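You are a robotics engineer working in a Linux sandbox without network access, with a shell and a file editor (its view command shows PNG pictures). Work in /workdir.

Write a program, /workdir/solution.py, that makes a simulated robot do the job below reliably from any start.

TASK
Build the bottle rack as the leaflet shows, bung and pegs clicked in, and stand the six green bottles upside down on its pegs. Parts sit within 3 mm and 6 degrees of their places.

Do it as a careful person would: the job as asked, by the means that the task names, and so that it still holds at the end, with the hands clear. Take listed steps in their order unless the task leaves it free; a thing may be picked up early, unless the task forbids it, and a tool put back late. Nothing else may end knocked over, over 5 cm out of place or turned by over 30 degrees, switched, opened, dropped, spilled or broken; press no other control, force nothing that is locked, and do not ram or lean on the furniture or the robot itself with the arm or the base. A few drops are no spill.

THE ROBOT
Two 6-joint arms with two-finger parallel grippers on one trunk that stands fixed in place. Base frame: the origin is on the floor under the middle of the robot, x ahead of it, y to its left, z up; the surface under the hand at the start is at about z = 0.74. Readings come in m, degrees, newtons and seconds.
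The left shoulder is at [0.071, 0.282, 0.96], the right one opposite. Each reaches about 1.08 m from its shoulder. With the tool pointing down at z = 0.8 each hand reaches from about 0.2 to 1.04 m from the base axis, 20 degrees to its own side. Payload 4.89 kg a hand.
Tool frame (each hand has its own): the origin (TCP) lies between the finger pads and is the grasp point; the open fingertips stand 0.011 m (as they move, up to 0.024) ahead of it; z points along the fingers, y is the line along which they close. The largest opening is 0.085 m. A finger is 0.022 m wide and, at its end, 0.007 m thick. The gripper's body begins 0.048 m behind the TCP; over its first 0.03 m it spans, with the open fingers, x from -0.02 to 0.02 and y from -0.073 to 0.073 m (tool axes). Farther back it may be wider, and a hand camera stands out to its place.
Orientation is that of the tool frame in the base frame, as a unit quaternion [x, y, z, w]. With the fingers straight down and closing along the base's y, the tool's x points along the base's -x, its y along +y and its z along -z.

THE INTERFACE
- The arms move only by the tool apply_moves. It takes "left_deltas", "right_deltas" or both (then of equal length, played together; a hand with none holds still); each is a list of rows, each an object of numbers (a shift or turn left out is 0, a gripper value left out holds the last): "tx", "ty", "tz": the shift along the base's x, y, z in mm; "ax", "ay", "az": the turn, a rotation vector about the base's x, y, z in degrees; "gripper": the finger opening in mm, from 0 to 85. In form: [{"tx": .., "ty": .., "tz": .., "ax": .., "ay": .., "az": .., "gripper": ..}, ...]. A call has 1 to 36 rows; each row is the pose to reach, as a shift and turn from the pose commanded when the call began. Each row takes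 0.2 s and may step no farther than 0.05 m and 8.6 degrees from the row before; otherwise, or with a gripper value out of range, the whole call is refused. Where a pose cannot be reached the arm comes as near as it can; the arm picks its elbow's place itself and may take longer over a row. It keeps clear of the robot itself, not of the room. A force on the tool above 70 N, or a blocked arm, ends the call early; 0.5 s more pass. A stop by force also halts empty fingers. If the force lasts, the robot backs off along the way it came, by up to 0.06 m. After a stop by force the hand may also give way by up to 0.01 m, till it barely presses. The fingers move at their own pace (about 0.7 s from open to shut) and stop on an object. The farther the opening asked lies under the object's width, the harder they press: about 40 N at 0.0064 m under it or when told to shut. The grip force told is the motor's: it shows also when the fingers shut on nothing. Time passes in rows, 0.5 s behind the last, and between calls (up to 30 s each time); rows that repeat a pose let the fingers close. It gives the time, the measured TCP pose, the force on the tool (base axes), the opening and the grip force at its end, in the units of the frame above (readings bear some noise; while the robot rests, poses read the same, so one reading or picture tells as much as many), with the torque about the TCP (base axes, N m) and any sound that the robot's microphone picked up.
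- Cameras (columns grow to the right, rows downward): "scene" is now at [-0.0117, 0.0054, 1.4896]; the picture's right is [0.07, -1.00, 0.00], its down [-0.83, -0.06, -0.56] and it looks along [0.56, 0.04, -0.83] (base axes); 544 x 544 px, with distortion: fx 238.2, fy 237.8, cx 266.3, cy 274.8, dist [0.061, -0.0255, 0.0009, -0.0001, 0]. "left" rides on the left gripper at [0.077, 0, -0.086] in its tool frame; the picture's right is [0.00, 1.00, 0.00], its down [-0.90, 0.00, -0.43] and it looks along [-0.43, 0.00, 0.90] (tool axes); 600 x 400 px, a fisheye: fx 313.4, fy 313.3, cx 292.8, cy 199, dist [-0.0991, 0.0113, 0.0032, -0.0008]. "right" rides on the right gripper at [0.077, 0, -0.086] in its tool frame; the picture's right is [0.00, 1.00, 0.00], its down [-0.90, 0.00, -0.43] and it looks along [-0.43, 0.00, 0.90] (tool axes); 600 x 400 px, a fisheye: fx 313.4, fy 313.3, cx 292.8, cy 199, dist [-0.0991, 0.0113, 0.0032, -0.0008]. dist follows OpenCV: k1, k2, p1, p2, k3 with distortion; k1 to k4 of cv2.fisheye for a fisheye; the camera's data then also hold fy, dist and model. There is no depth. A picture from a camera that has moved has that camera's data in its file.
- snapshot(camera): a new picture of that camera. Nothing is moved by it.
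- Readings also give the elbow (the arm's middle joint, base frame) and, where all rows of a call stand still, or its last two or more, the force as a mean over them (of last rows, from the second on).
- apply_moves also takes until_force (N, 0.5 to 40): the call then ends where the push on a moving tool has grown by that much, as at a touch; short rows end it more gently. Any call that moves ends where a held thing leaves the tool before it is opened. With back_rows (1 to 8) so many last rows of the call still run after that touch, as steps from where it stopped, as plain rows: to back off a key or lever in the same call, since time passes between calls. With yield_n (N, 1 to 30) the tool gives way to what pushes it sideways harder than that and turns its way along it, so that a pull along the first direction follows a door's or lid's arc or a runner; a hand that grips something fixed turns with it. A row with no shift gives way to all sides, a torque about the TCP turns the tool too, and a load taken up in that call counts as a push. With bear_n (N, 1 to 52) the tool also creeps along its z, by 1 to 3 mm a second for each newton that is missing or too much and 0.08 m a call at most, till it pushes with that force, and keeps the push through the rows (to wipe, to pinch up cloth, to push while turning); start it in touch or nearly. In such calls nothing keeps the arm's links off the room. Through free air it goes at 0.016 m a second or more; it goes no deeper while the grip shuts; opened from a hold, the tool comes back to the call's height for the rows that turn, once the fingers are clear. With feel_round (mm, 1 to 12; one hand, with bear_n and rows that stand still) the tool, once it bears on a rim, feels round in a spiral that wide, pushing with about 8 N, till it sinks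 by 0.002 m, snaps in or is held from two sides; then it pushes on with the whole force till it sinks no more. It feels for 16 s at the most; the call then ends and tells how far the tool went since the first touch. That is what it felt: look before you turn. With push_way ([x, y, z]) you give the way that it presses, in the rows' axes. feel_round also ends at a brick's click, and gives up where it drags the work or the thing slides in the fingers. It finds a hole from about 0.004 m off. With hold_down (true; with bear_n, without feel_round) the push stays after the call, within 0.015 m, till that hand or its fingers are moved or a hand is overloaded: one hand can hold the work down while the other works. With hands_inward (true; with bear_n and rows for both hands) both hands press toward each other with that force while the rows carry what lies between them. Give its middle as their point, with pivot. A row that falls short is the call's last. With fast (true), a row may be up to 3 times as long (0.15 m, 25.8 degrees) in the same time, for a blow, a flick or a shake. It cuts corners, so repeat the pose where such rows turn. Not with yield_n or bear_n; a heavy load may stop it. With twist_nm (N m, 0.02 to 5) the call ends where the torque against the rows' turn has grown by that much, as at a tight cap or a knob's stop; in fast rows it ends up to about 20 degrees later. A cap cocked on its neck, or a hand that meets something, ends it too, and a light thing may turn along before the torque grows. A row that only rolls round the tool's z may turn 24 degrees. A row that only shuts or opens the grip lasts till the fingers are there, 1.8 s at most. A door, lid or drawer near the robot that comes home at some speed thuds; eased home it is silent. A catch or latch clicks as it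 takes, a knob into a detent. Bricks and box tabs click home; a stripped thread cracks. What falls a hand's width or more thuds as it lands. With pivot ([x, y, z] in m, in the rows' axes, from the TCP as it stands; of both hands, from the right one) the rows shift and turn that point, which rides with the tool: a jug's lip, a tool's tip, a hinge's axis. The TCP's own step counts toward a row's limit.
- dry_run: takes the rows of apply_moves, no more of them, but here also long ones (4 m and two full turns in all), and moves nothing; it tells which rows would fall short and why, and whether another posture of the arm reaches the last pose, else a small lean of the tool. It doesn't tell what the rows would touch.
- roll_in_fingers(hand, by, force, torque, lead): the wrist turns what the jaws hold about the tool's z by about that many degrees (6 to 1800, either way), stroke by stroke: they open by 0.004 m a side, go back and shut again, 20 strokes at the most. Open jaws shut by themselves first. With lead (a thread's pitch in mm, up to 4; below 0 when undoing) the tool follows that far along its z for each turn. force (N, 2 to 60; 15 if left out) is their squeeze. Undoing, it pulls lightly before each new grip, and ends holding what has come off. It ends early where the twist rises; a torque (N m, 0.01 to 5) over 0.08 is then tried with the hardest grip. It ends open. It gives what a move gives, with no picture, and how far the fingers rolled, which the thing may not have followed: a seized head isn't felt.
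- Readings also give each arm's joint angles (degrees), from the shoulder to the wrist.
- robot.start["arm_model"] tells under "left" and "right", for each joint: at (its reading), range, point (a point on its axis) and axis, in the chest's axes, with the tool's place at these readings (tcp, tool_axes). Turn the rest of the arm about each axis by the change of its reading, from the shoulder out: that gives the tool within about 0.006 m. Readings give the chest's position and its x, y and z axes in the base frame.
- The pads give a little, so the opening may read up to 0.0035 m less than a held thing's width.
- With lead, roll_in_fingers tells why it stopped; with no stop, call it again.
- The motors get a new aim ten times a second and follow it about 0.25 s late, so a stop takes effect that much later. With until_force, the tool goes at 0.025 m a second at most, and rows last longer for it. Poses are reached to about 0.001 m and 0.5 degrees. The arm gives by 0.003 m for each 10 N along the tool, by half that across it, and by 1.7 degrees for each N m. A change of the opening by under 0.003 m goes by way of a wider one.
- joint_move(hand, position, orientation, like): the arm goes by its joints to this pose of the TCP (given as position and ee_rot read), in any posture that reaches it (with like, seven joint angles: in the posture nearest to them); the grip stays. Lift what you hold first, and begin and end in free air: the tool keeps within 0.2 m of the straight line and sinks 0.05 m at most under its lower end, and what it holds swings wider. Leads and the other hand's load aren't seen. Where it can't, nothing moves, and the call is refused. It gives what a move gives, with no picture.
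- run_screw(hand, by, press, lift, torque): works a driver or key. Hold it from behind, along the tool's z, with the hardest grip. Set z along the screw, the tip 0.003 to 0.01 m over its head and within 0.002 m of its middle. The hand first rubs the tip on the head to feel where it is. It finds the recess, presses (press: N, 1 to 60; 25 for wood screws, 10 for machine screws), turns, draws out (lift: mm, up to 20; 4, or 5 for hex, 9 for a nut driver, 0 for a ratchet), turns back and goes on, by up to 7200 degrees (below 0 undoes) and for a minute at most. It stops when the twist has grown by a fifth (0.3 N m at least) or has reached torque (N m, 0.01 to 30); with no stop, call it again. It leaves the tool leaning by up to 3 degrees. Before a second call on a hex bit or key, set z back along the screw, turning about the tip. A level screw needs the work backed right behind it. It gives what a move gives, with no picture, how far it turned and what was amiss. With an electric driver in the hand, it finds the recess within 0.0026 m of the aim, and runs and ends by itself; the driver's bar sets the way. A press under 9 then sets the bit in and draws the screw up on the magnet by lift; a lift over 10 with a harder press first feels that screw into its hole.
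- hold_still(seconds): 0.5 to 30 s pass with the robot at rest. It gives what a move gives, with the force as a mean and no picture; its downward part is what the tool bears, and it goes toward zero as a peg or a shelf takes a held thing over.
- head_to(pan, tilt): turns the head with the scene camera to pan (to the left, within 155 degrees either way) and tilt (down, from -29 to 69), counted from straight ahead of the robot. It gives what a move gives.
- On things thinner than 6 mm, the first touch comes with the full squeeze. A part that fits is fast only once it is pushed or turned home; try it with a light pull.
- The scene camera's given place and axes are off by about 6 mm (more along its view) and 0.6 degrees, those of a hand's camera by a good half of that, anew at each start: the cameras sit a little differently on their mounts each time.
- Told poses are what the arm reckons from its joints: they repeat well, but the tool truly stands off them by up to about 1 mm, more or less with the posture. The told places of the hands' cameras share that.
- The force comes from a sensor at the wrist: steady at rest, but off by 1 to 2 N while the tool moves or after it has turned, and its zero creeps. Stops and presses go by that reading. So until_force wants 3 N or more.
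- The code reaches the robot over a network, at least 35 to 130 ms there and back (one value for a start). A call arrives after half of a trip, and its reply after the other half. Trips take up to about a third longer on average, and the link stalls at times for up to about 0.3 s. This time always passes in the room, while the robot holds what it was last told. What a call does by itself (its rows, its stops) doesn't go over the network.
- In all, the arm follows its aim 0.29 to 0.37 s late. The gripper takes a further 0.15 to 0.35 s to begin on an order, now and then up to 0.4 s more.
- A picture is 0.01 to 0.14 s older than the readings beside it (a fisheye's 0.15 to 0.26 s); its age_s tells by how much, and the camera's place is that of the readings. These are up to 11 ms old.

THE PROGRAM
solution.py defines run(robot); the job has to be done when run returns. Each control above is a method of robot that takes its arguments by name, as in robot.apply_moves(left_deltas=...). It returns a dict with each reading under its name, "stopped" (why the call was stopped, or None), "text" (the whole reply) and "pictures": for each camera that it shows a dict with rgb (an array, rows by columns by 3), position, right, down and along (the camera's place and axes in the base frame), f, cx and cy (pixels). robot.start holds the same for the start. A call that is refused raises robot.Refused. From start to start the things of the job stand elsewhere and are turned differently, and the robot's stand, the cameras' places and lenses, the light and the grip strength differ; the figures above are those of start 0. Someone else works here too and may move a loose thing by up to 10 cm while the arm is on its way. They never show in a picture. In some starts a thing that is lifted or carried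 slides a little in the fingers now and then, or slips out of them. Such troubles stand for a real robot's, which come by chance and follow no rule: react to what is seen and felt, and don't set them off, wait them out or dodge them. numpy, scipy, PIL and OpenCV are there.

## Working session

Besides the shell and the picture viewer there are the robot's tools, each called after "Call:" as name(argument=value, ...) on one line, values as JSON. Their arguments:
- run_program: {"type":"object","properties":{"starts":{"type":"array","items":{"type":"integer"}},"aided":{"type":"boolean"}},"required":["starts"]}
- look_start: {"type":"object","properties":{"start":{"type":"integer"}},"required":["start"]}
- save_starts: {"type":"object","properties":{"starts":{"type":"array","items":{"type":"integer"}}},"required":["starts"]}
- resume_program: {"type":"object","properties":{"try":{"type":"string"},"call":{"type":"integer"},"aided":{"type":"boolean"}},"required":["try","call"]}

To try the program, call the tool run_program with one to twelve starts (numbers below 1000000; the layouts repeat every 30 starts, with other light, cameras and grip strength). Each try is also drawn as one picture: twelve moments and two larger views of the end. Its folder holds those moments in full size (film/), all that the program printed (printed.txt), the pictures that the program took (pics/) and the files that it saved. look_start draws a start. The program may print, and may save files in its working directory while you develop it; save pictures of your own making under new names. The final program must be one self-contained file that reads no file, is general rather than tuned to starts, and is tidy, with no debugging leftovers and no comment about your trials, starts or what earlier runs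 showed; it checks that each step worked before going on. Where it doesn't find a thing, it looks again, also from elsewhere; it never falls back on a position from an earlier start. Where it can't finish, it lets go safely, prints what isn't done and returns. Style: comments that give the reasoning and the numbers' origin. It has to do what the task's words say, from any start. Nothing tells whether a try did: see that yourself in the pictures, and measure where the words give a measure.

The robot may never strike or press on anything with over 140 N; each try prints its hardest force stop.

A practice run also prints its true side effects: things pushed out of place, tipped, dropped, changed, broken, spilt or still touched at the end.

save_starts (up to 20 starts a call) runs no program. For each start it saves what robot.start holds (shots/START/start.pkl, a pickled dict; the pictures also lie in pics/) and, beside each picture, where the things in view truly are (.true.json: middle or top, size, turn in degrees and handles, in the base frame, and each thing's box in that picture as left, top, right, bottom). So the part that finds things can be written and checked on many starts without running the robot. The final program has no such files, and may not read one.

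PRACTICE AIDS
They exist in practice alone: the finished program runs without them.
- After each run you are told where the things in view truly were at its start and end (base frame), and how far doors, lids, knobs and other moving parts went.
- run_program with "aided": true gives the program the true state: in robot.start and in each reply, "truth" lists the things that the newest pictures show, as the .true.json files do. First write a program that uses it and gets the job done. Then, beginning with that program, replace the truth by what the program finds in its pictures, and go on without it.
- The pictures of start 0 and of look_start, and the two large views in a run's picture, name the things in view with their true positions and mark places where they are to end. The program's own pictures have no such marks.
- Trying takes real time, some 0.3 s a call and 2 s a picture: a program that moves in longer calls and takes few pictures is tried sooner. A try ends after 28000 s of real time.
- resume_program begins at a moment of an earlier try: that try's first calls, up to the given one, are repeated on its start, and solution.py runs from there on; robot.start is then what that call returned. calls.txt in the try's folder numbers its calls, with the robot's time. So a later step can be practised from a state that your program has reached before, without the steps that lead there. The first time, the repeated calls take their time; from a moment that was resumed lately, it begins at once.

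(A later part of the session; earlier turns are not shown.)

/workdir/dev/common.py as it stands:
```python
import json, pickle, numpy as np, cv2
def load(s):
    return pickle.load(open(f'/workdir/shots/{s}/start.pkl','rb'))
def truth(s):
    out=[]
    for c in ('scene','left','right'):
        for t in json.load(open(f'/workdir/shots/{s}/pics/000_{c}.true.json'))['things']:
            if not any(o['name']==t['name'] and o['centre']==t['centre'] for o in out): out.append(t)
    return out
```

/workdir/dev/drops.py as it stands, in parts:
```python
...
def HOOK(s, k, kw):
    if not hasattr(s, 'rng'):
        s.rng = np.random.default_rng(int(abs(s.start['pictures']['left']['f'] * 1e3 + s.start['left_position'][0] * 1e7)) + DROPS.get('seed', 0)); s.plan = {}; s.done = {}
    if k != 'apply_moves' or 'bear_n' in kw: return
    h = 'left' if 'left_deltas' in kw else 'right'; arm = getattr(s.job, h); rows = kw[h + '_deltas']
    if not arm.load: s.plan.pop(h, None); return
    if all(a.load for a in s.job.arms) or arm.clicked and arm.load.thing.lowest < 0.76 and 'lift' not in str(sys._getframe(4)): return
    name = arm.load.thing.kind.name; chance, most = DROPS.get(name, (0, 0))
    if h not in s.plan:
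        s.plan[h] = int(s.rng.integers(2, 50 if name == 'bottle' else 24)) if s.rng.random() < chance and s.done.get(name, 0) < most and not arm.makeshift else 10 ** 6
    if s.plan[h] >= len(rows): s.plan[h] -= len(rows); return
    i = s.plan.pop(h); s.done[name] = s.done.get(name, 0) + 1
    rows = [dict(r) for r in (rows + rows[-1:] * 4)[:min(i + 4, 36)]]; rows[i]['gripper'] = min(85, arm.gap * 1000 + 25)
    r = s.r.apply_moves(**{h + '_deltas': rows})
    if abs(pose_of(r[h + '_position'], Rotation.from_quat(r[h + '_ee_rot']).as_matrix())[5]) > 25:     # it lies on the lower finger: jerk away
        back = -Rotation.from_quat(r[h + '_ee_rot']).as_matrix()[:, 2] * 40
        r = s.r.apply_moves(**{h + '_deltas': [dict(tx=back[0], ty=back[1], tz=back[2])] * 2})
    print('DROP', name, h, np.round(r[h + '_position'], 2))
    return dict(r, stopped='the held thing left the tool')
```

```bash
cd /workdir && cat src/g_job.py; cat dev/spy.py
```

```text
# Ways to take and to put things

# The width at which a thing is taken, the opening to come with, the rise from which the fingers clear it,
# whether work can go on with this grip or the thing must be put down first, and the (cost, pose) options.
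Grip = namedtuple("Grip", "width opening rise direct poses")


def upright_grip(thing, width, opening, rise, floor, lead, slants, direct=True):
    """A grip from above, with the pads' lowest corner at floor over the thing's foot and its axis
    crossing the pads by lead ahead of the TCP. The first of the slants is preferred. A rail may be
    taken a little off its middle, to keep the knuckles from a neighbour."""
    yaws, shifts = ((0, 180), (0, 0.02, -0.02, 0.04, -0.04)) if thing.kind is RAIL else (range(0, 360, 10), (0,))
    poses = []
    for slant, yaw, shift in itertools.product(slants, yaws, shifts):
        sine, cosine = np.sin(np.radians(slant)), np.cos(np.radians(slant))
        point = thing.at((shift, 0, floor + (fingertip(width) - lead) * cosine + 0.011 * abs(sine)))
        axes = thing.axes @ axes_of(pose_at(point, yaw, slant))
        poses.append((2 * slants.index(slant) + 50 * abs(shift), pose_of(point - lead * axes[:, 2], axes)))
    return Grip(width, opening, rise, direct, poses)


def fallen_grip(thing, width, opening, rise, heights, depth, slants=(-150, 150)):
    """A grip across a fallen thing at one of the heights along its axis, with the pads' lowest corner by up to
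    depth under it. The slants count from its axis: the smaller they are, the easier it is to stand it up."""
    poses = []
    for height, yaw, slant in itertools.product(heights, (0, 180), range(slants[0], slants[1] + 1, 5)):
        point = thing.along(height)
        axes = thing.axes @ axes_of(pose_at(point, yaw, slant))
        sine, cosine = axes[2, 0], -axes[2, 2]
        if cosine < 0.5:
            continue
        inset = min(0.018, min(depth, point[2] - thing.lowest - 0.002) / (cosine + abs(sine)))
        tcp = point - axes @ (-np.sign(sine) * np.clip(0.011 - inset, 0, 0.02 * abs(sine)), 0, fingertip(width) - inset)
        palm = np.c_[tcp + [(0.02, 0, -0.048), (-0.02, 0, -0.048)] @ axes.T, (0, 0)]
        if clearance(palm, thing.spheres()) > 0:
            poses.append((abs(slant) / 20 + 3 * (1 - cosine) + 3 * heights.index(height), pose_of(tcp, axes)))
    return Grip(width, opening, rise, False, poses)


def rail_grips(rail):
    if rail.tilt < 50:
        return [upright_grip(rail, 0.046, opening, 0.05, 0.007, 0.016, (0, 15, -15), rail.tilt < 1)
                for opening in ((0.054,) if rail.tilt < 1 else (0.07, 0.054))]
    if rail.tilt > 130:
        # With a slant of 30 degrees it can be handed over just like a bottle, which turns it.
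        as_it_lies = Thing(RAIL, rail.along(0.014), rail.axes @ about("x", 180))
        return [upright_grip(as_it_lies, 0.046, 0.064, 0.05, 0.002, 0.016, (30,)),
                upright_grip(as_it_lies, 0.046, 0.056, 0.05, 0.005, 0.016, (0, 15, -15), False)]
    side = np.sign(rail.axes[2, 1])
    as_it_lies = Thing(RAIL, rail.at((0, -side * 0.023, 0.007)), rail.axes @ about("x", -90 * side))
    return [upright_grip(as_it_lies, 0.014, 0.04, 0.05, 0.03, 0.016, (0, 15, -15), False)]


def grips_for(thing):
    """The ways to take a thing as it stands or lies, the best first."""
    if thing.kind is RAIL:
        return rail_grips(thing)
    if thing.tilt < 20:
        # The slant takes the palm off the top of a peg or bottle, and gives the camera a view of its foot.
        how = {BUNG: (0.0125, 0.04, 0.04, 0.0125, 0.012, (0, 15, 25)),      # by its knob
               PEG: (0.015, 0.04, 0.065, 0.034, 0.0, (25, 15, 35)),
               BOTTLE: (0.026, 0.06, 0.05, 0.1265, 0.007, (30,))}           # by its neck
        return [upright_grip(thing, *how[thing.kind])]
    if thing.kind is BOTTLE:
        return [fallen_grip(thing, 0.056, 0.074, 0.08, (0.07,), 0.026, (-70, 60)),
                fallen_grip(thing, 0.056, 0.07, 0.08, (0.08,), 0.026, (65, 85)),
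                fallen_grip(thing, 0.056, 0.064, 0.08, (0.06, 0.08, 0.04, 0.015), 0.01)]
    if thing.kind is PEG:
        # The upper half of its foot stands out above a rail or a rim that its shaft lies against.
        return [fallen_grip(thing, 0.015, 0.03, 0.05, (0.038,), 0.01, (-60, 50)),
                fallen_grip(thing, 0.015, 0.026, 0.05, (0.034,), 0.01, (-120, 120)),
                fallen_grip(thing, 0.03, 0.042, 0.05, (0.006,), 0.005),
                fallen_grip(thing, 0.03, 0.042, 0.05, (0.006,), -0.0005)]
    # The bung is taken by its flange or, being as long as it is wide, from end to end.
    crosswise = Thing(BUNG, thing.middle - thing.axes[:, 1] * 0.0085, axes_along(thing.axes[:, 1]))
    return [fallen_grip(way, 0.022, 0.036, 0.04, (0.0085,), 0.007, (-most, most))
            for way, most in ((thing, 40), (thing, 70), (thing, 150), (crosswise, 150))]


def placings(load, wanted, cost=0.0):
    """The (cost, pose) options that bring a load to where it is wanted, as it sits in the fingers now. Close over
    the table the hand can only lean so far; a rail then drops flat from the tilt that is left, and the bung
    either stands or topples into a new try."""
    slant, swing, tolerance = {BUNG: (45, 20, 360), RAIL: (40, 45, 55)}.get(wanted.kind, (90, 10, 2))
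    for turn in range(0, 360, 180 if wanted.kind is RAIL else 360 if 20 < wanted.tilt < 160 else 10):
        exact = pose_of(np.zeros(3), about("z", turn) @ wanted.axes @ load.held.axes.T)
        pose = np.r_[exact[:4], np.clip(exact[4:], (-slant, -swing), (slant, swing))]
        tilt, carried = np.linalg.norm(exact - pose), load.held.carried(pose[:3], axes_of(pose))
        if tilt <= tolerance:
            resting = carried.put_on(np.r_[wanted.middle[:2], wanted.lowest])
            yield cost + tilt / 5, shifted(pose, resting.foot - carried.foot)


# The job


class Job:
    """Works through the leaflet one move at a time. Each move is chosen from what the hands hold
    and the seats lack, so after a setback the work goes on from whatever state the pictures show."""

    def __init__(self, robot):
        self.robot = robot
        self.arms = self.left, self.right = Arm(robot, "left"), Arm(robot, "right")
        self.bench = Bench(self.arms)
        self.focus = None             # the place of the latest work
        self.misfits = set()          # (thing, seat) pairs that went home without a click
        self.fumbles = []             # numbers of the grips that have failed since one held
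        self.push = 15                # N; twice what a click takes

    def build(self):
        moves, troubled, most_done = 0, False, 0
        # Trying every peg on a stud takes up to 11 moves, and getting a fallen thing back about 8.
        while moves < 45:
            empty = [[seat for seat in step if seat.thing is None] for step in self.bench.steps.values()]
            moves, done = moves + 1, len(self.bench.seats) - sum(map(len, empty))
            if done > most_done:
                moves, most_done = 0, done
                self.bench.doubted.clear()
            try:
                if troubled:
                    self.recover()
                    troubled = False
                elif self.bench.missing() and self.bench.surveys < 2:
                    self.bench.survey()
                elif any(empty):
                    self.advance(next(filter(None, empty)))
                else:
                    return
            except (Setback, self.robot.Refused) as setback:
                print("Setback: %s." % setback)
                troubled = True

    def recover(self):
        """Let what fell come to rest, free the empty hands, and see how things stand."""
        reply = self.robot.hold_still(seconds=3)
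        for arm in self.arms:
            arm.read(reply)
            arm.take_measured_pose()
            arm.has_lost_load()
        for thing in [thing for thing in self.bench.things if thing.lost]:
            self.bench.things.remove(thing)
            self.focus = thing.middle
        for arm in self.arms:
            if not arm.load:
                if arm.gap < 0.08:
                    arm.release(arm.gap + 0.015)
                if abs(arm.pose[5]) > 45:
                    arm.move(shifted(arm.pose, (0, arm.side * 0.08, 0)))
        if self.focus is None:
            self.bench.survey()
        else:
            self.bench.inspect(self.focus)

    def advance(self, seats):
        """Make the next move toward filling one of these seats, the farthest first."""
        if PAN in self.bench.missing():
            raise Setback("the pan is not in sight")
        seats = sorted(seats, key=lambda seat: -apart(seat.wanted().foot, self.right.base))

        def seats_for(thing):
            return [seat for seat in seats if seat.kind is thing.kind and (thing, seat) not in self.misfits]

        useless = [arm for arm in self.arms if arm.load and (arm.makeshift or not seats_for(arm.load.thing))]
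        if useless:
            self.set_down(useless[0])
        elif self.right.load:
            seat = seats_for(self.right.load.thing)[0]
            {BUNG: self.click_in, RAIL: self.lay_rail, PEG: self.click_in, BOTTLE: self.stand_on_peg}[seat.kind](seat)
        elif self.left.load:
            self.hand_over()
        else:
            if self.misfits and not any(map(seats_for, self.bench.loose())):
                self.misfits.clear()
                self.push = min(self.push + 5, 30)
            self.fetch(seats[0].kind, list(filter(seats_for, self.bench.loose())))

    def approach(self, arm, target, options, gap, rise):
        """Bring the hand by the rise over the best of the poses that options() gives, with room to open
        to the gap, and measure the target and the load from there. Returns that pose as corrected."""
        for _ in range(3):
            pose = arm.choose(options(), gap, rise, self.bench.besides(target))
            if pose is None:
                raise Setback("the %s hand has no room or no reach" % arm.name)
            self.focus = pose[:3]
            self.bench.make_way_for(arm, pose)
            arm.travel(shifted(pose, UP * rise), self.bench.things, None if arm.load else gap)
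            view = arm.look()
            if arm.load:
                arm.measure_load(view, self.bench.besides(arm.load.thing))
            self.bench.confirm(target, view)
            corrected = min((option for _, option in options()), default=pose, key=lambda option:
                            angle_between(axes_of(option), axes_of(pose)) + 1000 * apart(option, pose))
            corrected[3] = pose[3] + wrap(corrected[3] - pose[3])
            if apart(corrected, pose) < 0.006:
                return corrected
        raise Setback("the measures under the %s hand do not settle" % arm.name)

    def fetch(self, kind, fitting):
        """Pick up what has fallen, since it may lie in the way, or else the nearest of the fitting
        things. If none of them can be got at, pick up a neighbour that hems them in."""
        loose = [thing for thing in self.bench.loose() if thing.kind not in (PAN, LEAFLET)]
        needed = [thing for thing in loose if thing.tilt > 1]
        needed += sorted((thing for thing in fitting if thing not in needed),
                         key=lambda thing: apart(thing.foot, self.bench.pan.thing.foot))
        neighbours = [thing for thing in loose
                      if thing not in needed and clearance(thing.spheres(), spheres_of(needed)) < 0.05]
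        if not any(map(self.take, needed + neighbours)):
            raise Setback("no %s is within sight and reach" % kind.name)

    def take(self, thing):
        """Lift a thing, if there is room and reach. What the hand that needs it cannot get,
        the other one takes, to put it down in a better place. Grips that failed are tried last."""
        user, helper = self.arms if thing.kind is BOTTLE or thing.kind is RAIL and thing.tilt > 130 else self.arms[::-1]
        grips, others = grips_for(thing), self.bench.besides(thing)
        for number, arm in itertools.product(sorted(range(len(grips)), key=self.fumbles.count), (user, helper)):
            width, opening, rise, direct, poses = grips[number]
            pose = arm.choose(poses, opening, rise, others)
            if pose is None:
                continue
            arm.makeshift = arm is helper or not direct
            load = Load(thing, thing.relative_to(pose[:3], axes_of(pose)), width)
            if arm.makeshift and arm.choose(self.ways_down(load), width + 0.018, 0.04, others) is None:
                continue
            pose = self.approach(arm, thing, lambda: grips_for(thing)[number].poses, opening, rise)
            self.fumbles.append(number)
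            if arm.lower(pose, 8) > 0.005:
                raise Setback("something is in the way of the %s hand" % arm.name)
            arm.grip(thing, width)
            arm.lift(rise)
            self.fumbles.clear()
            return True
        return False

    def ways_down(self, load):
        return [option for cost, place in self.bench.resting_places(load.thing)
                for option in placings(load, place, cost)]

    def set_down(self, arm):
        """Put the load on a free place near by, upright if the grip allows."""
        thing, opening = arm.load.thing, arm.load.gap + 0.018
        pose = self.approach(arm, None, lambda: self.ways_down(arm.load), opening, 0.04)
        if arm.lower(shifted(pose, -UP * 0.006), 4) > 0.025:
            raise Setback("something is in the way of a %s" % thing.kind.name)
        arm.release(opening)
        thing.become(min((place for _, place in self.bench.resting_places(thing)),
                         key=lambda place: 1000 * apart(place.foot, thing.foot) + abs(place.tilt - thing.tilt)))
        arm.lift(0.06)

    def click_in(self, seat):
        """Press the bung or a peg home. Pegs look alike but do not each catch on every stud, so one that goes
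        down in silence is drawn off again. One that stays high has missed: the chamfers take in 2 mm."""
        arm, thing = self.right, self.right.load.thing
        for nudge in ((0, 0), (0.002, 0), (-0.002, 0), (0, 0.002), (0, -0.002)):
            pose = self.approach(arm, seat.base.thing, lambda: placings(arm.load, seat.wanted()), 0.035, 0.05)
            arm.clicked = False
            arm.move_exactly(shifted(pose, about("z", pose[3]) @ (*nudge, 0.013)))      # studs are 9 mm high
            arm.play([arm.pose], settle=12, bear_n=self.push, push_way=[0, 0, -1])
            if arm.clicked:
                self.let_go_in(seat, 0.035)
                return
            home = thing.kind is PEG and arm.position[2] - pose[2] < 0.004
            arm.lift(0.03)
            if home:
                break
        self.misfits.add((thing, seat))

    def let_go_in(self, seat, opening):
        seat.thing = self.right.load.thing
        self.right.release(opening)
        seat.thing.become(seat.wanted())
        self.right.lift(0.05, settle=1)

    def lay_rail(self, seat):
        """Lower a rail between its ribs, whose chamfers take in 3 mm. It counts as seated once pictures show it so."""
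        arm, rail = self.right, self.right.load.thing
        pose = self.approach(arm, seat.base.thing, lambda: placings(arm.load, seat.wanted()), 0.056, 0.04)
        arm.move_exactly(shifted(pose, UP * 0.017))
        if arm.lower(shifted(pose, -UP * 0.003), 8) > 0.012:
            raise Setback("something is in the way of a rail")
        arm.release(0.056)
        rail.become(seat.wanted())
        arm.lift(0.04)
        self.bench.inspect(self.bench.pan.thing.foot)
        if seat.thing is None:
            raise Setback("a rail has not gone down between its ribs")

    def hand_over(self):
        """Pass a bottle, or a rail that has overturned, from the left hand to the right, level and above the
        rack. Both close vertically, since a bottle's weight would turn it between pads that closed sideways."""
        left, right, thing = self.left, self.right, self.left.load.thing
        # Over the table, within the left arm's reach, and 20 degrees off the right wrist's singularity.
        self.focus = place = np.array([np.clip(self.bench.pan.thing.foot[0], 0.52, 0.6), 0.1, 1.02])
        left.travel(pose_at(place + UP * 0.1, 110, 30), self.bench.things)
        right.travel(pose_at(place + (0, -0.37, 0.04), 0, 30), self.bench.things, 0.085)
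        left.move(pose_at(place, 180, 30, 90))
        left.makeshift = True      # if this fails, a new grip is more promising than a repeat
        if thing.kind is BOTTLE:
            right.move(pose_at(thing.along(-0.068), 0, 30, 90), settle=2)
            seen = fit(thing, [right.look()], (2, 5, 1, 1, 0, 4), blur=8, pivot=left.position)
            if not seen.convincing:
                raise Setback("the bottle in the left hand is not where it should be")
            thing.become(seen)
            point, width = thing.along(0.012), 0.056
        else:
            # As deep as the left hand's fingers and beside them, on the side of the rail's middle.
            to_middle = thing.along(0.007) - place
            point, width = place + (np.copysign(0.04, to_middle[0]), 2 * to_middle[1], 0), 0.046
            right.move(pose_at(point - (0, 0.08, 0), 0, 30, 90))
        right.move_exactly(pose_at(point, 0, 30, 90))
        right.makeshift = thing.kind is RAIL
        right.grip(thing, width)
        left.release(0.06)
        left.move(shifted(left.pose, (0, 0.08, 0)))
        self.bench.make_way_for(right)
        right.move(pose_at(place + (0, -0.17, 0.09), 0, 30))

    def stand_on_peg(self, seat):
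        """Lower a bottle over its peg until its mouth is felt to land, and see that it stays when let go."""
        arm, bottle = self.right, self.right.load.thing
        pose = self.approach(arm, seat.base.thing, lambda: placings(arm.load, seat.wanted()), 0.068, 0.09)
        arm.move_exactly(shifted(pose, UP * 0.076))      # the peg reaches 67 mm into the bottle
        arm.lower(shifted(pose, -UP * 0.016), 6)
        # Its length in the fingers is only known to 7 mm, being seen end-on.
        if not -0.014 < arm.position[2] - pose[2] < 0.012:
            arm.move(shifted(pose, UP * 0.09), 0.01)
            raise Setback("a bottle has not landed on the foot of its peg")
        self.let_go_in(seat, 0.068)
        if arm.look().lacks(bottle, self.bench.besides(bottle)):
            seat.thing, bottle.lost = None, True
            raise Setback("a bottle has not stayed on its peg")

    def finish(self):
        """Put down what the hands hold, take them clear, and tell how far the job got."""
        for arm in self.arms:
            for way in (self.set_down, self.set_down, self.set_down_below):
                with contextlib.suppress(Setback, self.robot.Refused):
                    if arm.load:
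                        way(arm)
        with contextlib.suppress(Setback, self.robot.Refused):
            self.bench.make_way_for()
        undone = [name for name, seats in self.bench.steps.items() if not all(seat.thing for seat in seats)]
        print("Not done: %s." % ", ".join(undone) if undone else "The rack is built and holds the six bottles.")

    @staticmethod
    def set_down_below(arm):
        arm.lower(shifted(arm.pose, UP * (TABLE_Z - arm.load.thing.lowest)), 4)
        arm.release(arm.load.gap + 0.018)


def run(robot):
    job = Job(robot)
    job.build()
    job.finish()


# ---- dev only ----
import pickle, sys
class Spy:
    def __init__(s, robot):
        s.r = robot; s.start = robot.start; s.Refused = robot.Refused; s.n = 0; s.job = None
        s.f = open('log.pkl', 'wb'); s.dump('start', {}, robot.start); s.hook = None
    def dump(s, k, kw, r):
        r = dict(r); P = {}
        for c, p in r.get('pictures', {}).items():
            p = dict(p); p['png'] = cv2.imencode('.png', p.pop('rgb'))[1]; P[c] = p
        r['pictures'] = P if k in ('snapshot', 'start') else {}
        f = sys._getframe(2); stack = []
        while f and f.f_code.co_name != 'run': stack.append(f.f_code.co_name); f = f.f_back
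        b = [(t.kind.name, t.foot, t.axes) for t in s.job.bench.things] if s.job else []
        pads = {a.name: (a.pads.foot, a.pads.axes, a.pads.match) for a in s.job.arms} if s.job else {}
        loads = {a.name: s.job.bench.things.index(a.load.thing) for a in s.job.arms if a.load and a.load.thing in s.job.bench.things} if s.job else {}
        pickle.dump(dict(n=s.n, call=k, kw=kw, reply=r, stack=stack[::-1], belief=b, pads=pads, loads=loads), s.f); s.f.flush()
        return stack
    def __getattr__(s, k):
        def f(**kw):
            r = (s.hook and s.hook(s, k, kw)) or getattr(s.r, k)(**kw); s.n += 1
            s.dump(k, kw, r)
            return r
        return f
_print = print
def run(robot):
    global print
    spy = Spy(robot)
    print = lambda *a: _print(spy.n, *a)
    spy.hook = globals().get('HOOK')
    spy.job = job = Job(spy)
    job.build()
    job.finish()
```

```bash
cd /workdir && sed -i "s/if not hasattr(s, 'rng'):/if 'rng' not in s.__dict__:/" dev/drops.py && cat dev/mock.py dev/mk.sh dev/dbg.py dev/ed.py; ls shots/4 shots/4/pics; python - <<'E'
import json,glob
for s in range(30):
    T={}
    for f in glob.glob(f'shots/{s}/pics/*.true.json'):
        d=json.load(open(f))
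        d=d['things'] if isinstance(d,dict) and 'things' in d else d
        for t in d:
            T[t['name']]=t
    if s==0: print(list(T)); print(T[list(T)[0]])
E
```

```text
"""closed-loop stand-in for the robot: crude pictures and contact rules, to catch coding and planning errors"""
exec(open('/workdir/dev/lab.py').read())
import common,io,contextlib,traceback
G=globals(); REAL={k:G[k] for k in('fit','find','seeming_pads','View')}
def radius_at(kind,h):
    P={BUNG:[(0,6.5),(6.9,6.5),(7,11),(10,11),(10.1,6),(24,6)],PEG:[(0,15),(12,15),(12.1,7.5),(66,7.5),(80,3)],BOTTLE:[(0,28),(85,28),(97,26),(106,22),(115,17),(123,14),(128,13),(150,13)]}[kind]
    return np.interp(h*1000,*zip(*P))/1000
class Mock:
    class Refused(Exception): pass
    def __init__(s,n,seed=0,slips=0,moves=0,render=True):
        s.rng=rng=np.random.default_rng(seed*100+n); s.start=common.load(n); s.render=render
        s.T=[true_thing(t) for t in common.truth(n)]; s.pan=s.T[0]
        pegs=[t for t in s.T if t.kind is PEG]
        for t,k in zip(pegs,rng.permutation(6)): t.slot=STUDS[k%3]
        for dx in np.arange(0.2,0.4,0.01):
            leaf=Thing(LEAFLET,s.pan.foot+(dx,rng.uniform(-.09,.09),0),about('z',rng.uniform(-12,12)))
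            if clearance(leaf.spheres(),spheres_of(s.T))>0.03: break
        s.T.append(leaf); s.leaf=leaf
        rail=[t for t in s.T if t.kind is RAIL][0]; B=np.array([t.foot for t in s.T if t.kind is BOTTLE and t.foot[2]>0.742])
        s.trays=[(rail.foot[0],rail.foot[1]-0.08),tuple((B.max(0)+B.min(0))[:2]/2)]
        s.table=(min(t.foot[0]-(0.17 if t.kind is RAIL else 0.11 if t.kind is PAN else 0.04) for t in s.T),min(t.foot[1] for t in s.T)-0.06,1.3,0.7)
        for t in s.T: t.on=None; t.latched=False
        for t in s.T[1:-1]: t.foot[2]=s.floor(t.foot,t)
        s.arm={h:Arm(s,h) for h in('left','right')}
        s.P={h:(a.position,a.axes) for h,a in s.arm.items()}; s.g={'left':.085,'right':.085}; s.held={}
        s.t=0; s.calls=0; s.pics=0; s.log=[]; s.heard=None; s.minroom=(1,)
        s.camerr={h:(rng.normal(0,0.002,3),Rotation.from_rotvec(rng.normal(0,0.2,3),degrees=True).as_matrix()) for h in s.P}
        s.slip_at=set(rng.integers(1,110,slips)); s.move_at=set(rng.integers(8,50,moves)); s.carries=0; s.rays={}
    def say(s,*a): s.log.append(' '.join(map(str,(s.calls,)+a)))
    def floor(s,p,me=None):
        z=0.74
        if any(abs(p[0]-x)<0.16 and abs(p[1]-y)<0.128 for x,y in s.trays): z=0.744
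        for t in s.T:
            l=(np.r_[p[:2],t.foot[2]]-t.foot)@t.axes
            if t is me or t.foot[2]>0.76: continue
            if t.kind is PAN and abs(l[0])<0.148 and abs(l[1])<0.1: z=max(z,0.744)
            if t.kind is RAIL and abs(l[0])<0.132 and abs(l[1])<0.023: z=max(z,t.foot[2]+0.014)
        return z
    def rep(s,text='',stopped=None):
        r=dict(stopped=stopped,text=text,time_s=s.t,pictures={})
        if s.heard: r['heard']=s.heard; s.heard=None
        for h,(p,R) in s.P.items(): r.update({h+'_position':list(p),h+'_ee_rot':Rotation.from_matrix(R).as_quat(),h+'_finger_gap':s.g[h]})
        return r
    def hold_still(s,seconds): s.t+=seconds; s.calls+=1; return s.rep()
    def snapshot(s,camera):
        s.pics+=1; s.calls+=1
        if s.pics in s.move_at: s.meddle(camera)
        r=s.rep(); p,R=s.P[camera]; d=dict(s.start['pictures'][camera])
        A=np.array([[0,1,0],[-0.903,0,-0.4298],[-0.4298,0,0.903]]).T
        d.update(position=p+R@CAMERA_AT,right=R@A[:,0],down=R@A[:,1],along=R@A[:,2]); r['pictures']={camera:d}
        if not s.render: return r
        v=REAL['View'].__new__(REAL['View']); e,E=s.camerr[camera]; v.origin=p+R@(CAMERA_AT+e); v.axes=R@E@A
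        v.focal=np.array([d['f'],d['fy']])*2; v.centre=np.array([d['cx'],d['cy']])*2+.5; v.distortion=np.r_[np.array(d['dist'])[::-1],1.0]
        if camera not in s.rays:
            u=(np.dstack(np.meshgrid(np.arange(600),np.arange(400)))-[d['cx'],d['cy']])/[d['f'],d['fy']]; rd=np.linalg.norm(u,axis=2)+1e-9
            th=np.linspace(0,1.5,200); a=np.interp(rd,th*np.polyval(v.distortion,th**2),th); s.rays[camera]=np.float32(np.dstack([u*(np.sin(a)/rd)[...,None],np.cos(a)]))
        w=s.rays[camera]@np.float32(v.axes.T); k=(0.74-v.origin[2])/np.minimum(w[...,2],-1e-3); X,Y=v.origin[0]+k*w[...,0],v.origin[1]+k*w[...,1]
        im=np.full((400,600,3),(110,100,90),np.uint8); a=s.table; im[(X>a[0])&(Y>a[1])&(X<a[2])&(Y<a[3])]=(70,100,140)
        for x,y in s.trays: im[(abs(X-x)<0.16)&(abs(Y-y)<0.128)]=(150,150,152)
        im=cv2.resize(im,None,fx=2,fy=2)
        C={PAN:(225,220,212),DRAIN:(20,20,20),RAIL:(85,85,92),BUNG:(22,22,24),PEG:(170,40,30),BOTTLE:(60,105,45),LEAFLET:(215,210,200)}
        def paint(piece,c): cv2.fillPoly(im,[np.int32(v.project(v.rim(piece)[0])*16)],c,shift=4)
        for t in sorted(s.T+[drain_of(s.pan)],key=lambda t:({PAN:0,DRAIN:1,LEAFLET:2,RAIL:3 if t.foot[2]<0.77 else 5}.get(t.kind,4),-np.linalg.norm(t.middle-v.origin))):
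            if unit(t.middle-v.origin)@v.axes[:,2]>0.25:
                for i,q in enumerate(t.kind.pieces): paint(t.at(q),(45,45,50) if t.kind is RAIL and i else C[t.kind])
        for q in hand_pieces(s.g[camera])[2:]: paint(p+(q*[.9,.95,1]-[0,0,.004])@R.T,(12,12,12))
        for q in PADS.pieces: paint(p+(q+[0,np.sign(q[0,1])*(s.g[camera]/2-0.0425),fingertip(s.g[camera])-fingertip(0.085)])@R.T,(25,25,25))
        im=cv2.GaussianBlur(np.float32(cv2.resize(im,(600,400),interpolation=cv2.INTER_AREA)),(0,0),0.7)
        d['rgb']=np.uint8(np.clip(im+s.rng.normal(0,2,im.shape),0,255)); s.lastpic=d['rgb']; return r
    def scatter(s,t,centre,reach,make):
        for i in range(300):
            xy=centre[:2]+s.rng.uniform(-1,1,2)*(reach+i*0.0005); n=make(xy); a=s.table
            if a[0]+.03<xy[0] and a[1]+.03<xy[1]<a[3] and np.hypot(*xy)<1.05 and clearance(n.spheres(),spheres_of(o for o in s.T if o is not t and not(t.kind is PAN and o.on)))>0.002: return s.carry(t,n)
    def carry(s,t,n):
        riders=[(o,o.relative_to(t.foot,t.axes)) for o in s.T if o.on is t]; t.become(n)
        for o,l in riders: s.carry(o,l.carried(t.foot,t.axes))
    def meddle(s,h):
        t=min((t for t in s.T[:-1] if not t.on and t not in [x for x,_ in s.held.values()]),key=lambda t:apart(t.foot,s.P[h][0])); f=t.foot
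        s.scatter(t,t.foot,0.07,lambda xy:Thing(t.kind,np.r_[xy,0.74 if t.kind is PAN else t.foot[2]-s.floor(t.foot,t)+s.floor(xy,t)],t.axes)); s.say('EVENT moved',t.kind.name,(t.foot-f).round(3))
    def topple(s,t,reach):
        tilt={BOTTLE:90,PEG:98,BUNG:s.rng.choice([57,110]),RAIL:0}[t.kind]; roll=s.rng.choice([0,180,180,90,-90,160]) if t.kind is RAIL else 0
        def make(xy):
            A=about('ZY',[t.yaw+s.rng.normal(0,5) if t.kind is RAIL else s.rng.uniform(0,360),tilt])@about('x',roll); n=Thing(t.kind,np.r_[xy,1]-A[:,2]*t.kind.height/2,A)
            n.foot[2]+=max(s.floor(n.along(k*t.kind.height),t) for k in(0,.3,.6,1))-n.lowest; return n
        s.scatter(t,t.middle,reach,make)
    def support(s,t):
        """(height at which the lowest point lands, what it is seated on, seated pose)"""
        if t.kind is BUNG and t.tilt<10:
            d=apart(t.foot,s.pan.at(BUNG_SEAT))
            if d<0.002: return 0.745,s.pan,Thing(BUNG,s.pan.at(BUNG_SEAT))
            if d<0.015: return 0.752,None,None
        if t.kind is RAIL and t.tilt<20:
            for o in RAIL_SEATS:
                w=Thing(RAIL,s.pan.at(o),s.pan.axes@about('z',180*(abs(wrap(t.yaw-s.pan.yaw))>90))); d=max(apart(t.at((x,0,0)),w.at((x,0,0))) for x in(.13,-.13))
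                if d<0.004: return 0.744,s.pan,w
                if d<0.03: return 0.752,None,None
        if t.kind is PEG and t.tilt<10:
            for r in s.T:
                for x in STUDS if r.kind is RAIL else ():
                    d=apart(t.foot,r.at((x,0,0))); t.fits=x==t.slot
                    if d<0.002: return r.foot[2]+0.014,r,Thing(PEG,r.at((x,0,0.014)))
                    if d<0.018: return r.foot[2]+0.023,None,None
        if t.kind is BOTTLE and t.tilt>170:
            for p in s.T:
                d=apart(t.along(0.15),p.foot)
                if p.kind is PEG and p.tilt<5 and d<0.005: return p.foot[2]+0.013,p,Thing(BOTTLE,p.along(0.163),about('x',180))
                if p.kind is PEG and p.tilt<5 and d<0.016: return p.foot[2]+0.08,None,None
        return s.floor(t.middle,t),None,None
    def setpose(s,h,p,R):
        s.P[h]=(p,R)
        if h in s.held: t,l=s.held[h]; t.become(l.carried(p,R))
    def let_go(s,h,slip=False):
        t,_=s.held.pop(h)
        if any(t is x for x,_ in s.held.values()): return
        z,on,w=s.support(t); drop=t.lowest-z
        if on and t.kind in(RAIL,BOTTLE): t.become(w); t.on=on
        elif t.latched: pass
        elif (t.tilt<(60 if t.kind is RAIL else 20) or t.tilt>175) and (drop<0.008 or (slip and drop<0.06 and s.rng.random()<0.3)):
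            t.axes=about('z',t.yaw) if t.tilt<90 else about('z',t.yaw)@about('x',180); t.foot=t.foot+UP*(z-t.lowest)
        elif not slip and 80<t.tilt<105 and drop<0.008 and t.kind is not BUNG: t.foot=t.foot+UP*(z-t.lowest)
        else: s.topple(t,0.06 if slip else 0.01)
        if not t.on: s.say('EVENT slip' if slip else 'let go',t.kind.name,'drop %.3f'%drop,'->',t.middle.round(3),'tilt',round(t.tilt),'yaw',round(t.yaw))
    def fingers(s,h,g):
        p,R=s.P[h]
        if h in s.held and g>s.g[h]: s.let_go(h)
        if g>=s.g[h] or h in s.held: s.g[h]=max(g,s.g[h]); return
        best=(g,None)
        for t in s.T[1:-1]:
            l=t.relative_to(p,R)
            o=-l.axes[:,0]*l.foot[0]/l.axes[0,0] if t.kind is RAIL and abs(l.foot[0])<0.1*abs(l.axes[0,0]) else 0
            if t.kind is RAIL: H=np.array([0.001,0.005,0.01,0.013]); W=H*0+(0.046 if abs(l.axes[1,1])>.7 else 0.014); o=o-(W[0]<.02)*UP*0.015
            else: H=np.arange(0,t.kind.height,0.001); W=2*radius_at(t.kind,H)
            Q=l.foot+o+H[:,None]*l.axes[:,2]; ok=(abs(Q[:,0])<(0.1 if t.kind is RAIL else 0.013))&(Q[:,2]<fingertip(W)+0.002)&(Q[:,2]>fingertip(W)-0.0375)&(abs(Q[:,1])<s.g[h]/2)
            if ok.any() and W[ok].max()>best[0]: best=(W[ok].max(),t,l,Q[ok][:,1].mean())
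        s.g[h]=best[0]
        if best[1]:
            _,t,l,y=best; l.foot[1]-=y; s.held[h]=(t,l)
            if t.on: s.say('BAD took a seated',t.kind.name)
            t.on=None
            if abs(y)>0.003: s.say('off-centre grasp',t.kind.name,round(y*1000,1))
    def check(s,h,p0,R0):
        p,R=s.P[h]; a=s.arm[h]; pose=pose_of(p,R@about('x',1e-3)); spare,ok,_=a.posture(pose)
        if spare<0 or not ok: s.say('BAD posture',h,pose.round(2),round(spare,3),ok)
        body=a.spheres(pose,s.g[h]); mine=[t for t,_ in s.held.values()]; o='left' if h=='right' else 'right'
        if np.abs(a.posture(pose)[2]-a.posture(pose_of(p0,R0@about('x',1e-3)))[2]).max()>0.11: s.say('BAD jump',h,pose.round(2))
        for t in s.T:
            if t in mine or t.kind is PAN: continue
            l=t.relative_to(p,R); between=min(np.linalg.norm(l.along(k)[:2]) for k in np.linspace(0,t.kind.height,16))<0.06 and abs(l.middle[1])<0.008
            c=clearance(body,t.spheres())+0.008*between
            if c<s.minroom[0] and not between: s.minroom=(round(c,4),t.kind.name,s.calls)
            if c<-0.001: s.say('BAD hit',h,t.kind.name,round(c,3),pose.round(2))
            if h in s.held and t.kind is not RAIL:
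                m=s.held[h][0]; c=clearance(m.spheres(),t.spheres())
                if c<-0.002 and not(m.kind is BOTTLE and t.kind is PEG and apart(m.middle,t.foot)<0.01): s.say('BAD load hit',m.kind.name,t.kind.name,round(c,3))
        low=min((p+q@R.T)[:,2].min() for q in hand_pieces(s.g[h])[:2])-s.floor(p,*([s.held[h][0]] if h in s.held else [min(s.T[1:],key=lambda t:apart(t.foot,p))]))
        if clearance(body,s.arm[o].spheres(pose_of(s.P[o][0],s.P[o][1]@about('x',1e-3)),s.g[o]))<(0.01 if abs(pose[5])>80 else 0.03): s.say('BAD arms close',h,pose.round(2),s.P[o][0].round(2))
        return low
    def apply_moves(s,left_deltas=None,right_deltas=None,until_force=None,bear_n=None,**kw):
        s.calls+=1; h,rows=('left',left_deltas) if left_deltas else ('right',right_deltas)
        assert len(rows)<=36; s.t+=0.2*len(rows)+0.7; p0,R0=s.P[h]; slip=None
        if h in s.held and len(s.held)==1 and len(rows)>3 and not bear_n and not s.held[h][0].latched:
            s.carries+=1
            if s.carries in s.slip_at: slip=s.rng.integers(len(rows))
            elif s.slip_at and s.rng.random()<0.05 and not until_force and abs(R0[2,1])<0.3:
                t,l=s.held[h]; n=Thing(t.kind,t.foot-UP*s.rng.uniform(.002,.005),t.axes).turned(Rotation.from_rotvec(R0[:,1]*s.rng.normal(0,1.5),degrees=True).as_matrix(),p0); s.held[h]=(t,n.relative_to(p0,R0))
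        for i,r in enumerate(rows):
            p=p0+np.array([r[k] for k in('tx','ty','tz')])/1000; R=Rotation.from_rotvec([r[k] for k in('ax','ay','az')],degrees=True).as_matrix()@R0
            was=s.P[h]; assert np.linalg.norm(p-was[0])<=0.05 and angle_between(R,was[1])<=8.6,(p-was[0],angle_between(R,was[1]))
            s.setpose(h,p,R)
            if 'gripper' in r: s.fingers(h,r['gripper']/1000)
            sunk=-s.check(h,*was) if not(np.allclose(p,was[0]) and np.allclose(R,was[1])) else 0
            if h in s.held and not s.held[h][0].latched: sunk=max(sunk,s.support(s.held[h][0])[0]-s.held[h][0].lowest)
            if sunk>0.0005 and until_force: s.setpose(h,p+UP*sunk,R); return s.rep(stopped='stopped as was asked')
            if sunk>0.002 and p[2]<was[0][2]-1e-5: s.say('BAD rammed',h,round(sunk,3))
            if i==slip: s.let_go(h,True); s.g[h]=0; return s.rep(stopped='the held thing left the tool')
        if bear_n:
            t=s.held[h][0]; z,on,w=s.support(t); s.setpose(h,p+UP*(z-t.lowest),R)
            if on and (t.kind is BUNG or t.fits): s.heard='snap'; t.latched=True; t.on=on; s.held[h]=(t,w.relative_to(*s.P[h])); t.become(w)
            if not on: s.say('press missed')
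        return s.rep()
def blind(m):
    """replace the vision by the truth plus noise"""
    class V:
        def __init__(s,pic,tcp,axes,gap): s.tool=tcp,axes
        def calibrate(s,p): pass
        def lacks(s,t,o): return not any(x.kind is t.kind and apart(x.middle,t.middle)<0.02 for x in m.T)
    def noisy(t,like=None):
        A=t.axes if t.kind not in ROUND else axes_along(t.axes[:,2])
        if like is not None and t.kind in ROUND: A=Rotation.align_vectors([t.axes[:,2]],[like.axes[:,2]])[0].as_matrix()@like.axes
        elif like is not None and abs(wrap(like.yaw-t.yaw))>90: A=A@about('z',180)
        n=Thing(t.kind,t.foot+np.r_[m.rng.normal(0,0.0003,2),0],A); n.match,n.seen=0.95,2; return n
    def fit(g,views,*a,**k):
        for t in m.T+[drain_of(m.pan)]:
            if t.kind is g.kind and np.linalg.norm(t.middle-g.middle)<0.012 and t.axes[:,2]@g.axes[:,2]>0.98: return noisy(t,g)
        n=Thing(g.kind,g.foot,g.axes); n.seen=2; return n
    def find(kind,views,area,others,count=1):
        return [noisy(t) for t in m.T if t.kind is kind and all(area[:2]<t.middle[:2]) and all(t.middle[:2]<area[2:]) and not any(o.kind is kind and apart(o.middle,t.middle)<0.015 for o in others)][:count]
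    def pads(v): n=Thing(PADS,np.zeros(3)); n.match=1; return n
    G.update(fit=fit,find=find,seeming_pads=pads,View=V)
def trial(n,seed=0,slips=0,moves=0,render=False,verbose=True):
    m=Mock(n,seed,slips,moves,render); G.update(REAL)
    if not render: blind(m)
    G['print_']=print; G['print']=lambda *a: m.say('>>',*a); t0=time.time()
    try: run(m)
    except Exception: m.say('CRASH',traceback.format_exc())
    finally: del G['print']
    ok=all(t.on for t in m.T[1:-1]); bad=sum('BAD' in l for l in m.log)
    print(n,seed,'OK ' if ok else 'FAIL','bad',bad,'time %.0f calls %d pics %d cpu %.0f'%(m.t,m.calls,m.pics,time.time()-t0),'minroom',*m.minroom,flush=True)
    if verbose or bad or not ok:
        last=None
        for l in m.log[:-1 if ok else None]:
            if l.split()[:4]!=last: print('     ',l)
            last=l.split()[:4]
    return m
if __name__=='__main__':
    import warnings; warnings.filterwarnings('ignore')
    a=dict(starts='range(30)',seed='0',slips='0',moves='0',render='0',verbose='1'); a.update(x.split('=') for x in sys.argv[1:]); a={k:eval(v) for k,v in a.items()}
    for n in a.pop('starts'): trial(n,**a)
cd /workdir; (OMP_NUM_THREADS=1 timeout 560 python dev/mock.py "starts=range(0,30,2)" "$@" > /tmp/m0.txt 2>&1 & OMP_NUM_THREADS=1 timeout 560 python dev/mock.py "starts=range(1,30,2)" "$@" > /tmp/m1.txt 2>&1; wait); cat /tmp/m0.txt /tmp/m1.txt > /tmp/m2.txt
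echo OK $(grep -c "OK  bad 0" /tmp/m2.txt); awk '/ bad /{p=($0!~/OK  bad 0/);k=0} p&&k++<12' /tmp/m2.txt | cut -c1-130 | grep -v "slipped out\|Not done" | head -70
exec(open('/workdir/dev/mock.py').read().split("if __name__")[0])
import warnings; warnings.filterwarnings('ignore')
old=Arm.choose
def choose(s,o,*a):
    o=list(o); r=old(s,o,*a)
    if int(sys.argv[3])<s.robot.calls<int(sys.argv[4]): print_(s.robot.calls,s.name,sys._getframe(1).f_code.co_name,len(o),a[:2],r if r is None else r.round(3))
    if s.robot.calls>int(sys.argv[4]): sys.exit()
    return r
Arm.choose=choose
trial(int(sys.argv[1]),int(sys.argv[2]),*map(int,sys.argv[5:]))
def edit(p,pairs):
    p='/workdir/'+p; s=open(p).read()
    for a,b in pairs:
        assert s.count(a)==1,(p,a,s.count(a)); s=s.replace(a,b)
    open(p,'w').write(s)
def between(p,a,b,new):
    p='/workdir/'+p; s=open(p).read(); assert s.count(a)==1,(a,s.count(a)); i=s.index(a); j=s.index(b,i)
    open(p,'w').write(s[:i]+new+s[j:])
shots/4:
pics
start.pkl

shots/4/pics:
000_left.json
000_left.png
000_left.true.json
000_right.json
000_right.png
000_right.true.json
000_scene.json
000_scene.png
000_scene.true.json
['drip pan', 'peg rail', 'stubby beer bottle', 'drain bung', 'bottle peg']
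{'name': 'drip pan', 'centre': [0.735, 0.105, 0.749], 'size': [0.296, 0.2, 0.018], 'yaw': -87.0, 'tilt': 0, 'foot_top_z': [0.74, 0.758], 'box': [30, 77, 231, 253]}
```

```bash
cd /workdir && cat dev/log.py dev/stats.py dev/moves.py; nproc; free -g; df -h /workdir
```

```text
"""log.py run [a b]: belief against truth;  helpers: entries(run), view_at(L,n), truth_at(L,n), belief_at(L,n)"""
exec(open('/workdir/dev/lab.py').read())
import warnings; warnings.filterwarnings('ignore')
NAMED={k.name:k for k in(PAN,RAIL,BUNG,PEG,BOTTLE,LEAFLET)}
def entries(run):
    L=[]; f=open(f'/workdir/runs/{run}/log.pkl','rb')
    while True:
        try: L.append(pickle.load(f))
        except EOFError: return L
def belief_at(L,n): return [Thing(NAMED[k],f,a) for k,f,a in L[min(n,len(L)-1)]['belief']]
def truth_at(L,n): return [true_thing(t) for t in L[n]['reply'].get('truth',[]) if t['name'] in KINDS]
def view_at(L,n):
    r=L[n]['reply']; h=L[n]['kw']['camera']; d=dict(r['pictures'][h]); d['rgb']=cv2.imdecode(d['png'],1)
    m=next(L[k]['reply'] for k in range(n-1,-1,-1) if h+'_position' in L[k]['reply'])
    v=View(d,np.array(m[h+'_position']),Rotation.from_quat(m[h+'_ee_rot']).as_matrix(),m[h+'_finger_gap']); v.d=d; v.name=str(n); v.side=h
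    v.calibrate(Thing(PADS,*L[-1]['pads'][h][:2])); return v
def pics(L,ns,cols=2,z=1,which='belief',crop=None):
    show([draw(view_at(L,n),[t for t in (belief_at(L,n+1) if which=='belief' else truth_at(L,n) if which=='truth' else []) if view_at(L,n).faces(t)],z,hand=False,crop=crop) for n in ns],cols)
def story(L,a=0,b=10000,brief=False):
    last={}
    for e in L[max(a,1):b+1]:
        r=e['reply']; n=e['n']; kw=e['kw']; h='left' if 'left_deltas' in kw or kw.get('camera')=='left' else 'right'
        s='%d %s'%(n,'/'.join(x for x in e['stack'] if x not in('build','advance','play','move','recover')))
        if h+'_position' in r: s+=' %s %s g%.0f F%s'%(h[0],' '.join('%.0f'%x for x in pose_of(r[h+'_position'],Rotation.from_quat(r[h+'_ee_rot']).as_matrix())*[1e3,1e3,1e3,1,1,1]),r[h+'_finger_gap']*1e3,np.round(r[h+'_wrist_force']).astype(int))
        if r.get('stopped'): s+=' STOP '+r['stopped'][:40]
        if r.get('heard'): s+=' HEARD '+str(r['heard'])
        o=''
        if e['call']=='snapshot':
            B=belief_at(L,n+1)
            for t in truth_at(L,n):
                c=[x for x in B if x.kind is t.kind]
                if not c: continue
                x=min(c,key=lambda x:np.linalg.norm(x.middle-t.t['centre'])); d=(x.middle-t.t['centre'])*1000; dy=wrap(x.yaw-t.yaw,180) if t.kind not in ROUND else 0
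                if np.hypot(*d[:2])>5 or abs(d[2])>5 or abs(dy)>2 or abs(x.tilt-t.t['tilt'])>3:
                    o+='\n        %s true %s yaw %d tilt %d | err %s dyaw %.1f tilt %.0f'%(t.kind.name,t.t['centre'],t.yaw,t.t['tilt'],d.round().astype(int),dy,x.tilt)
        if o==last: o=' (same)' if o else ''
        elif e['call']=='snapshot': last=o
        if not brief or (o and o!=' (same)') or 'STOP' in s and 'lower' not in s: print(s+o)
if __name__=='__main__':
    story(entries(sys.argv[1]),*map(int,sys.argv[2:]))
"""heights and forces at presses and landings"""
exec(open('/workdir/dev/log.py').read().split("if __name__")[0])
for run in sys.argv[1:]:
    L=entries(run); P=[];Bt=[];R=[];H=[]
    for e in L[1:-1]:
        n=e['n']; r=e['reply']; st=e['stack']
        if 'move_exactly' in st: above=np.array(r['right_position'])
        if st[-2:]==['click_in','play']:
            d=(np.array(r['right_position'])-above)*1000; P.append('%.0f%s(%.0f)'%(d[2]+13,'*' if r.get('heard') else '',np.hypot(*d[:2])))
        if 'stand_on_peg' in st and 'lower' in st and 'lower' not in L[n+1]['stack']:
            k=sum('lower' in L[n-i]['stack'] for i in range(4)); Bt.append('%.0f/%d'%((r['right_position'][2]-above[2])*1000-76,k))
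        if 'lay_rail' in st and 'lower' in st and 'lower' not in L[n+1]['stack']: R.append('%.0f'%((r['right_position'][2]-above[2])*1000-17))
        if e['call']=='snapshot' and e['loads'].get('right') is not None and 'truth' in r:
            x=belief_at(L,n+1)[e['loads']['right']]; T=[t for t in truth_at(L,n) if t.kind is x.kind]
            t=min(T,key=lambda t:np.linalg.norm(t.middle-x.middle)); H.append((x.kind.name,*((x.middle-t.t['centre'])*1000),x.tilt-t.t['tilt']))
    print(run,'press',*P); print('    rail',*R,'bottle',*Bt)
    for k in('rail','peg','bottle'):
        A=np.array([h[1:] for h in H if h[0]==k])
        if len(A): print('    held',k,'min',A.min(0).round(1),'max',A.max(0).round(1))
"""unexplained movements of things in aided runs"""
exec(open('/workdir/dev/log.py').read().split("if __name__")[0])
from scipy.optimize import linear_sum_assignment
import common
for run in sys.argv[1:]:
    L=entries(run); T=[dict(t) for t in common.truth(int(run.split('start')[1])%30)]; touched=set(); print(run)
    for e in L:
        r=e['reply']
        for h,i in e['loads'].items():
            b=belief_at(L,e['n'])[i]
            if not any(k==h for k,_ in touched) or 'lift' in e['stack'] and 'fetch' in e['stack']:
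                touched.add((h,min((j for j,t in enumerate(T) if KINDS[t['name']] is b.kind),key=lambda j:apart(T[j]['centre'],b.middle))))
        if e['call'] not in('snapshot','start'): continue
        for name in KINDS:
            old=[j for j,t in enumerate(T) if t['name']==name]; new=[t for t in r['truth'] if t['name']==name]
            if not new: continue
            C=np.array([[np.linalg.norm(np.array(T[a]['centre'])-b['centre'])**0.5 for b in new] for a in old])
            for i,j in zip(*linear_sum_assignment(C)):
                t=T[old[i]]; d=np.array(new[j]['centre'])-t['centre']
                B=[x for k in(0,1) for x in belief_at(L,e['n']-k) if x.kind is KINDS[name]]
                if np.linalg.norm(d)>0.004 and min([np.linalg.norm(x.middle-new[j]['centre']) for x in B]+[1])>0.008 and not any(k==old[i] for _,k in touched):
                    print('  ',e['n'],'/'.join(e['stack'][2:]),name,t['centre'],'by',(d*1000).round(),'yaw',t['yaw'],new[j]['yaw'],'tilt',new[j]['tilt'])
                t.update(new[j])
2
               total        used        free      shared  buff/cache   available
Mem:               3           0           3           0           0           3
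Swap:              0           0           0
Filesystem      Size  Used Avail Use% Mounted on
/dev/vda        252G  2.2G   79G   3% /
```

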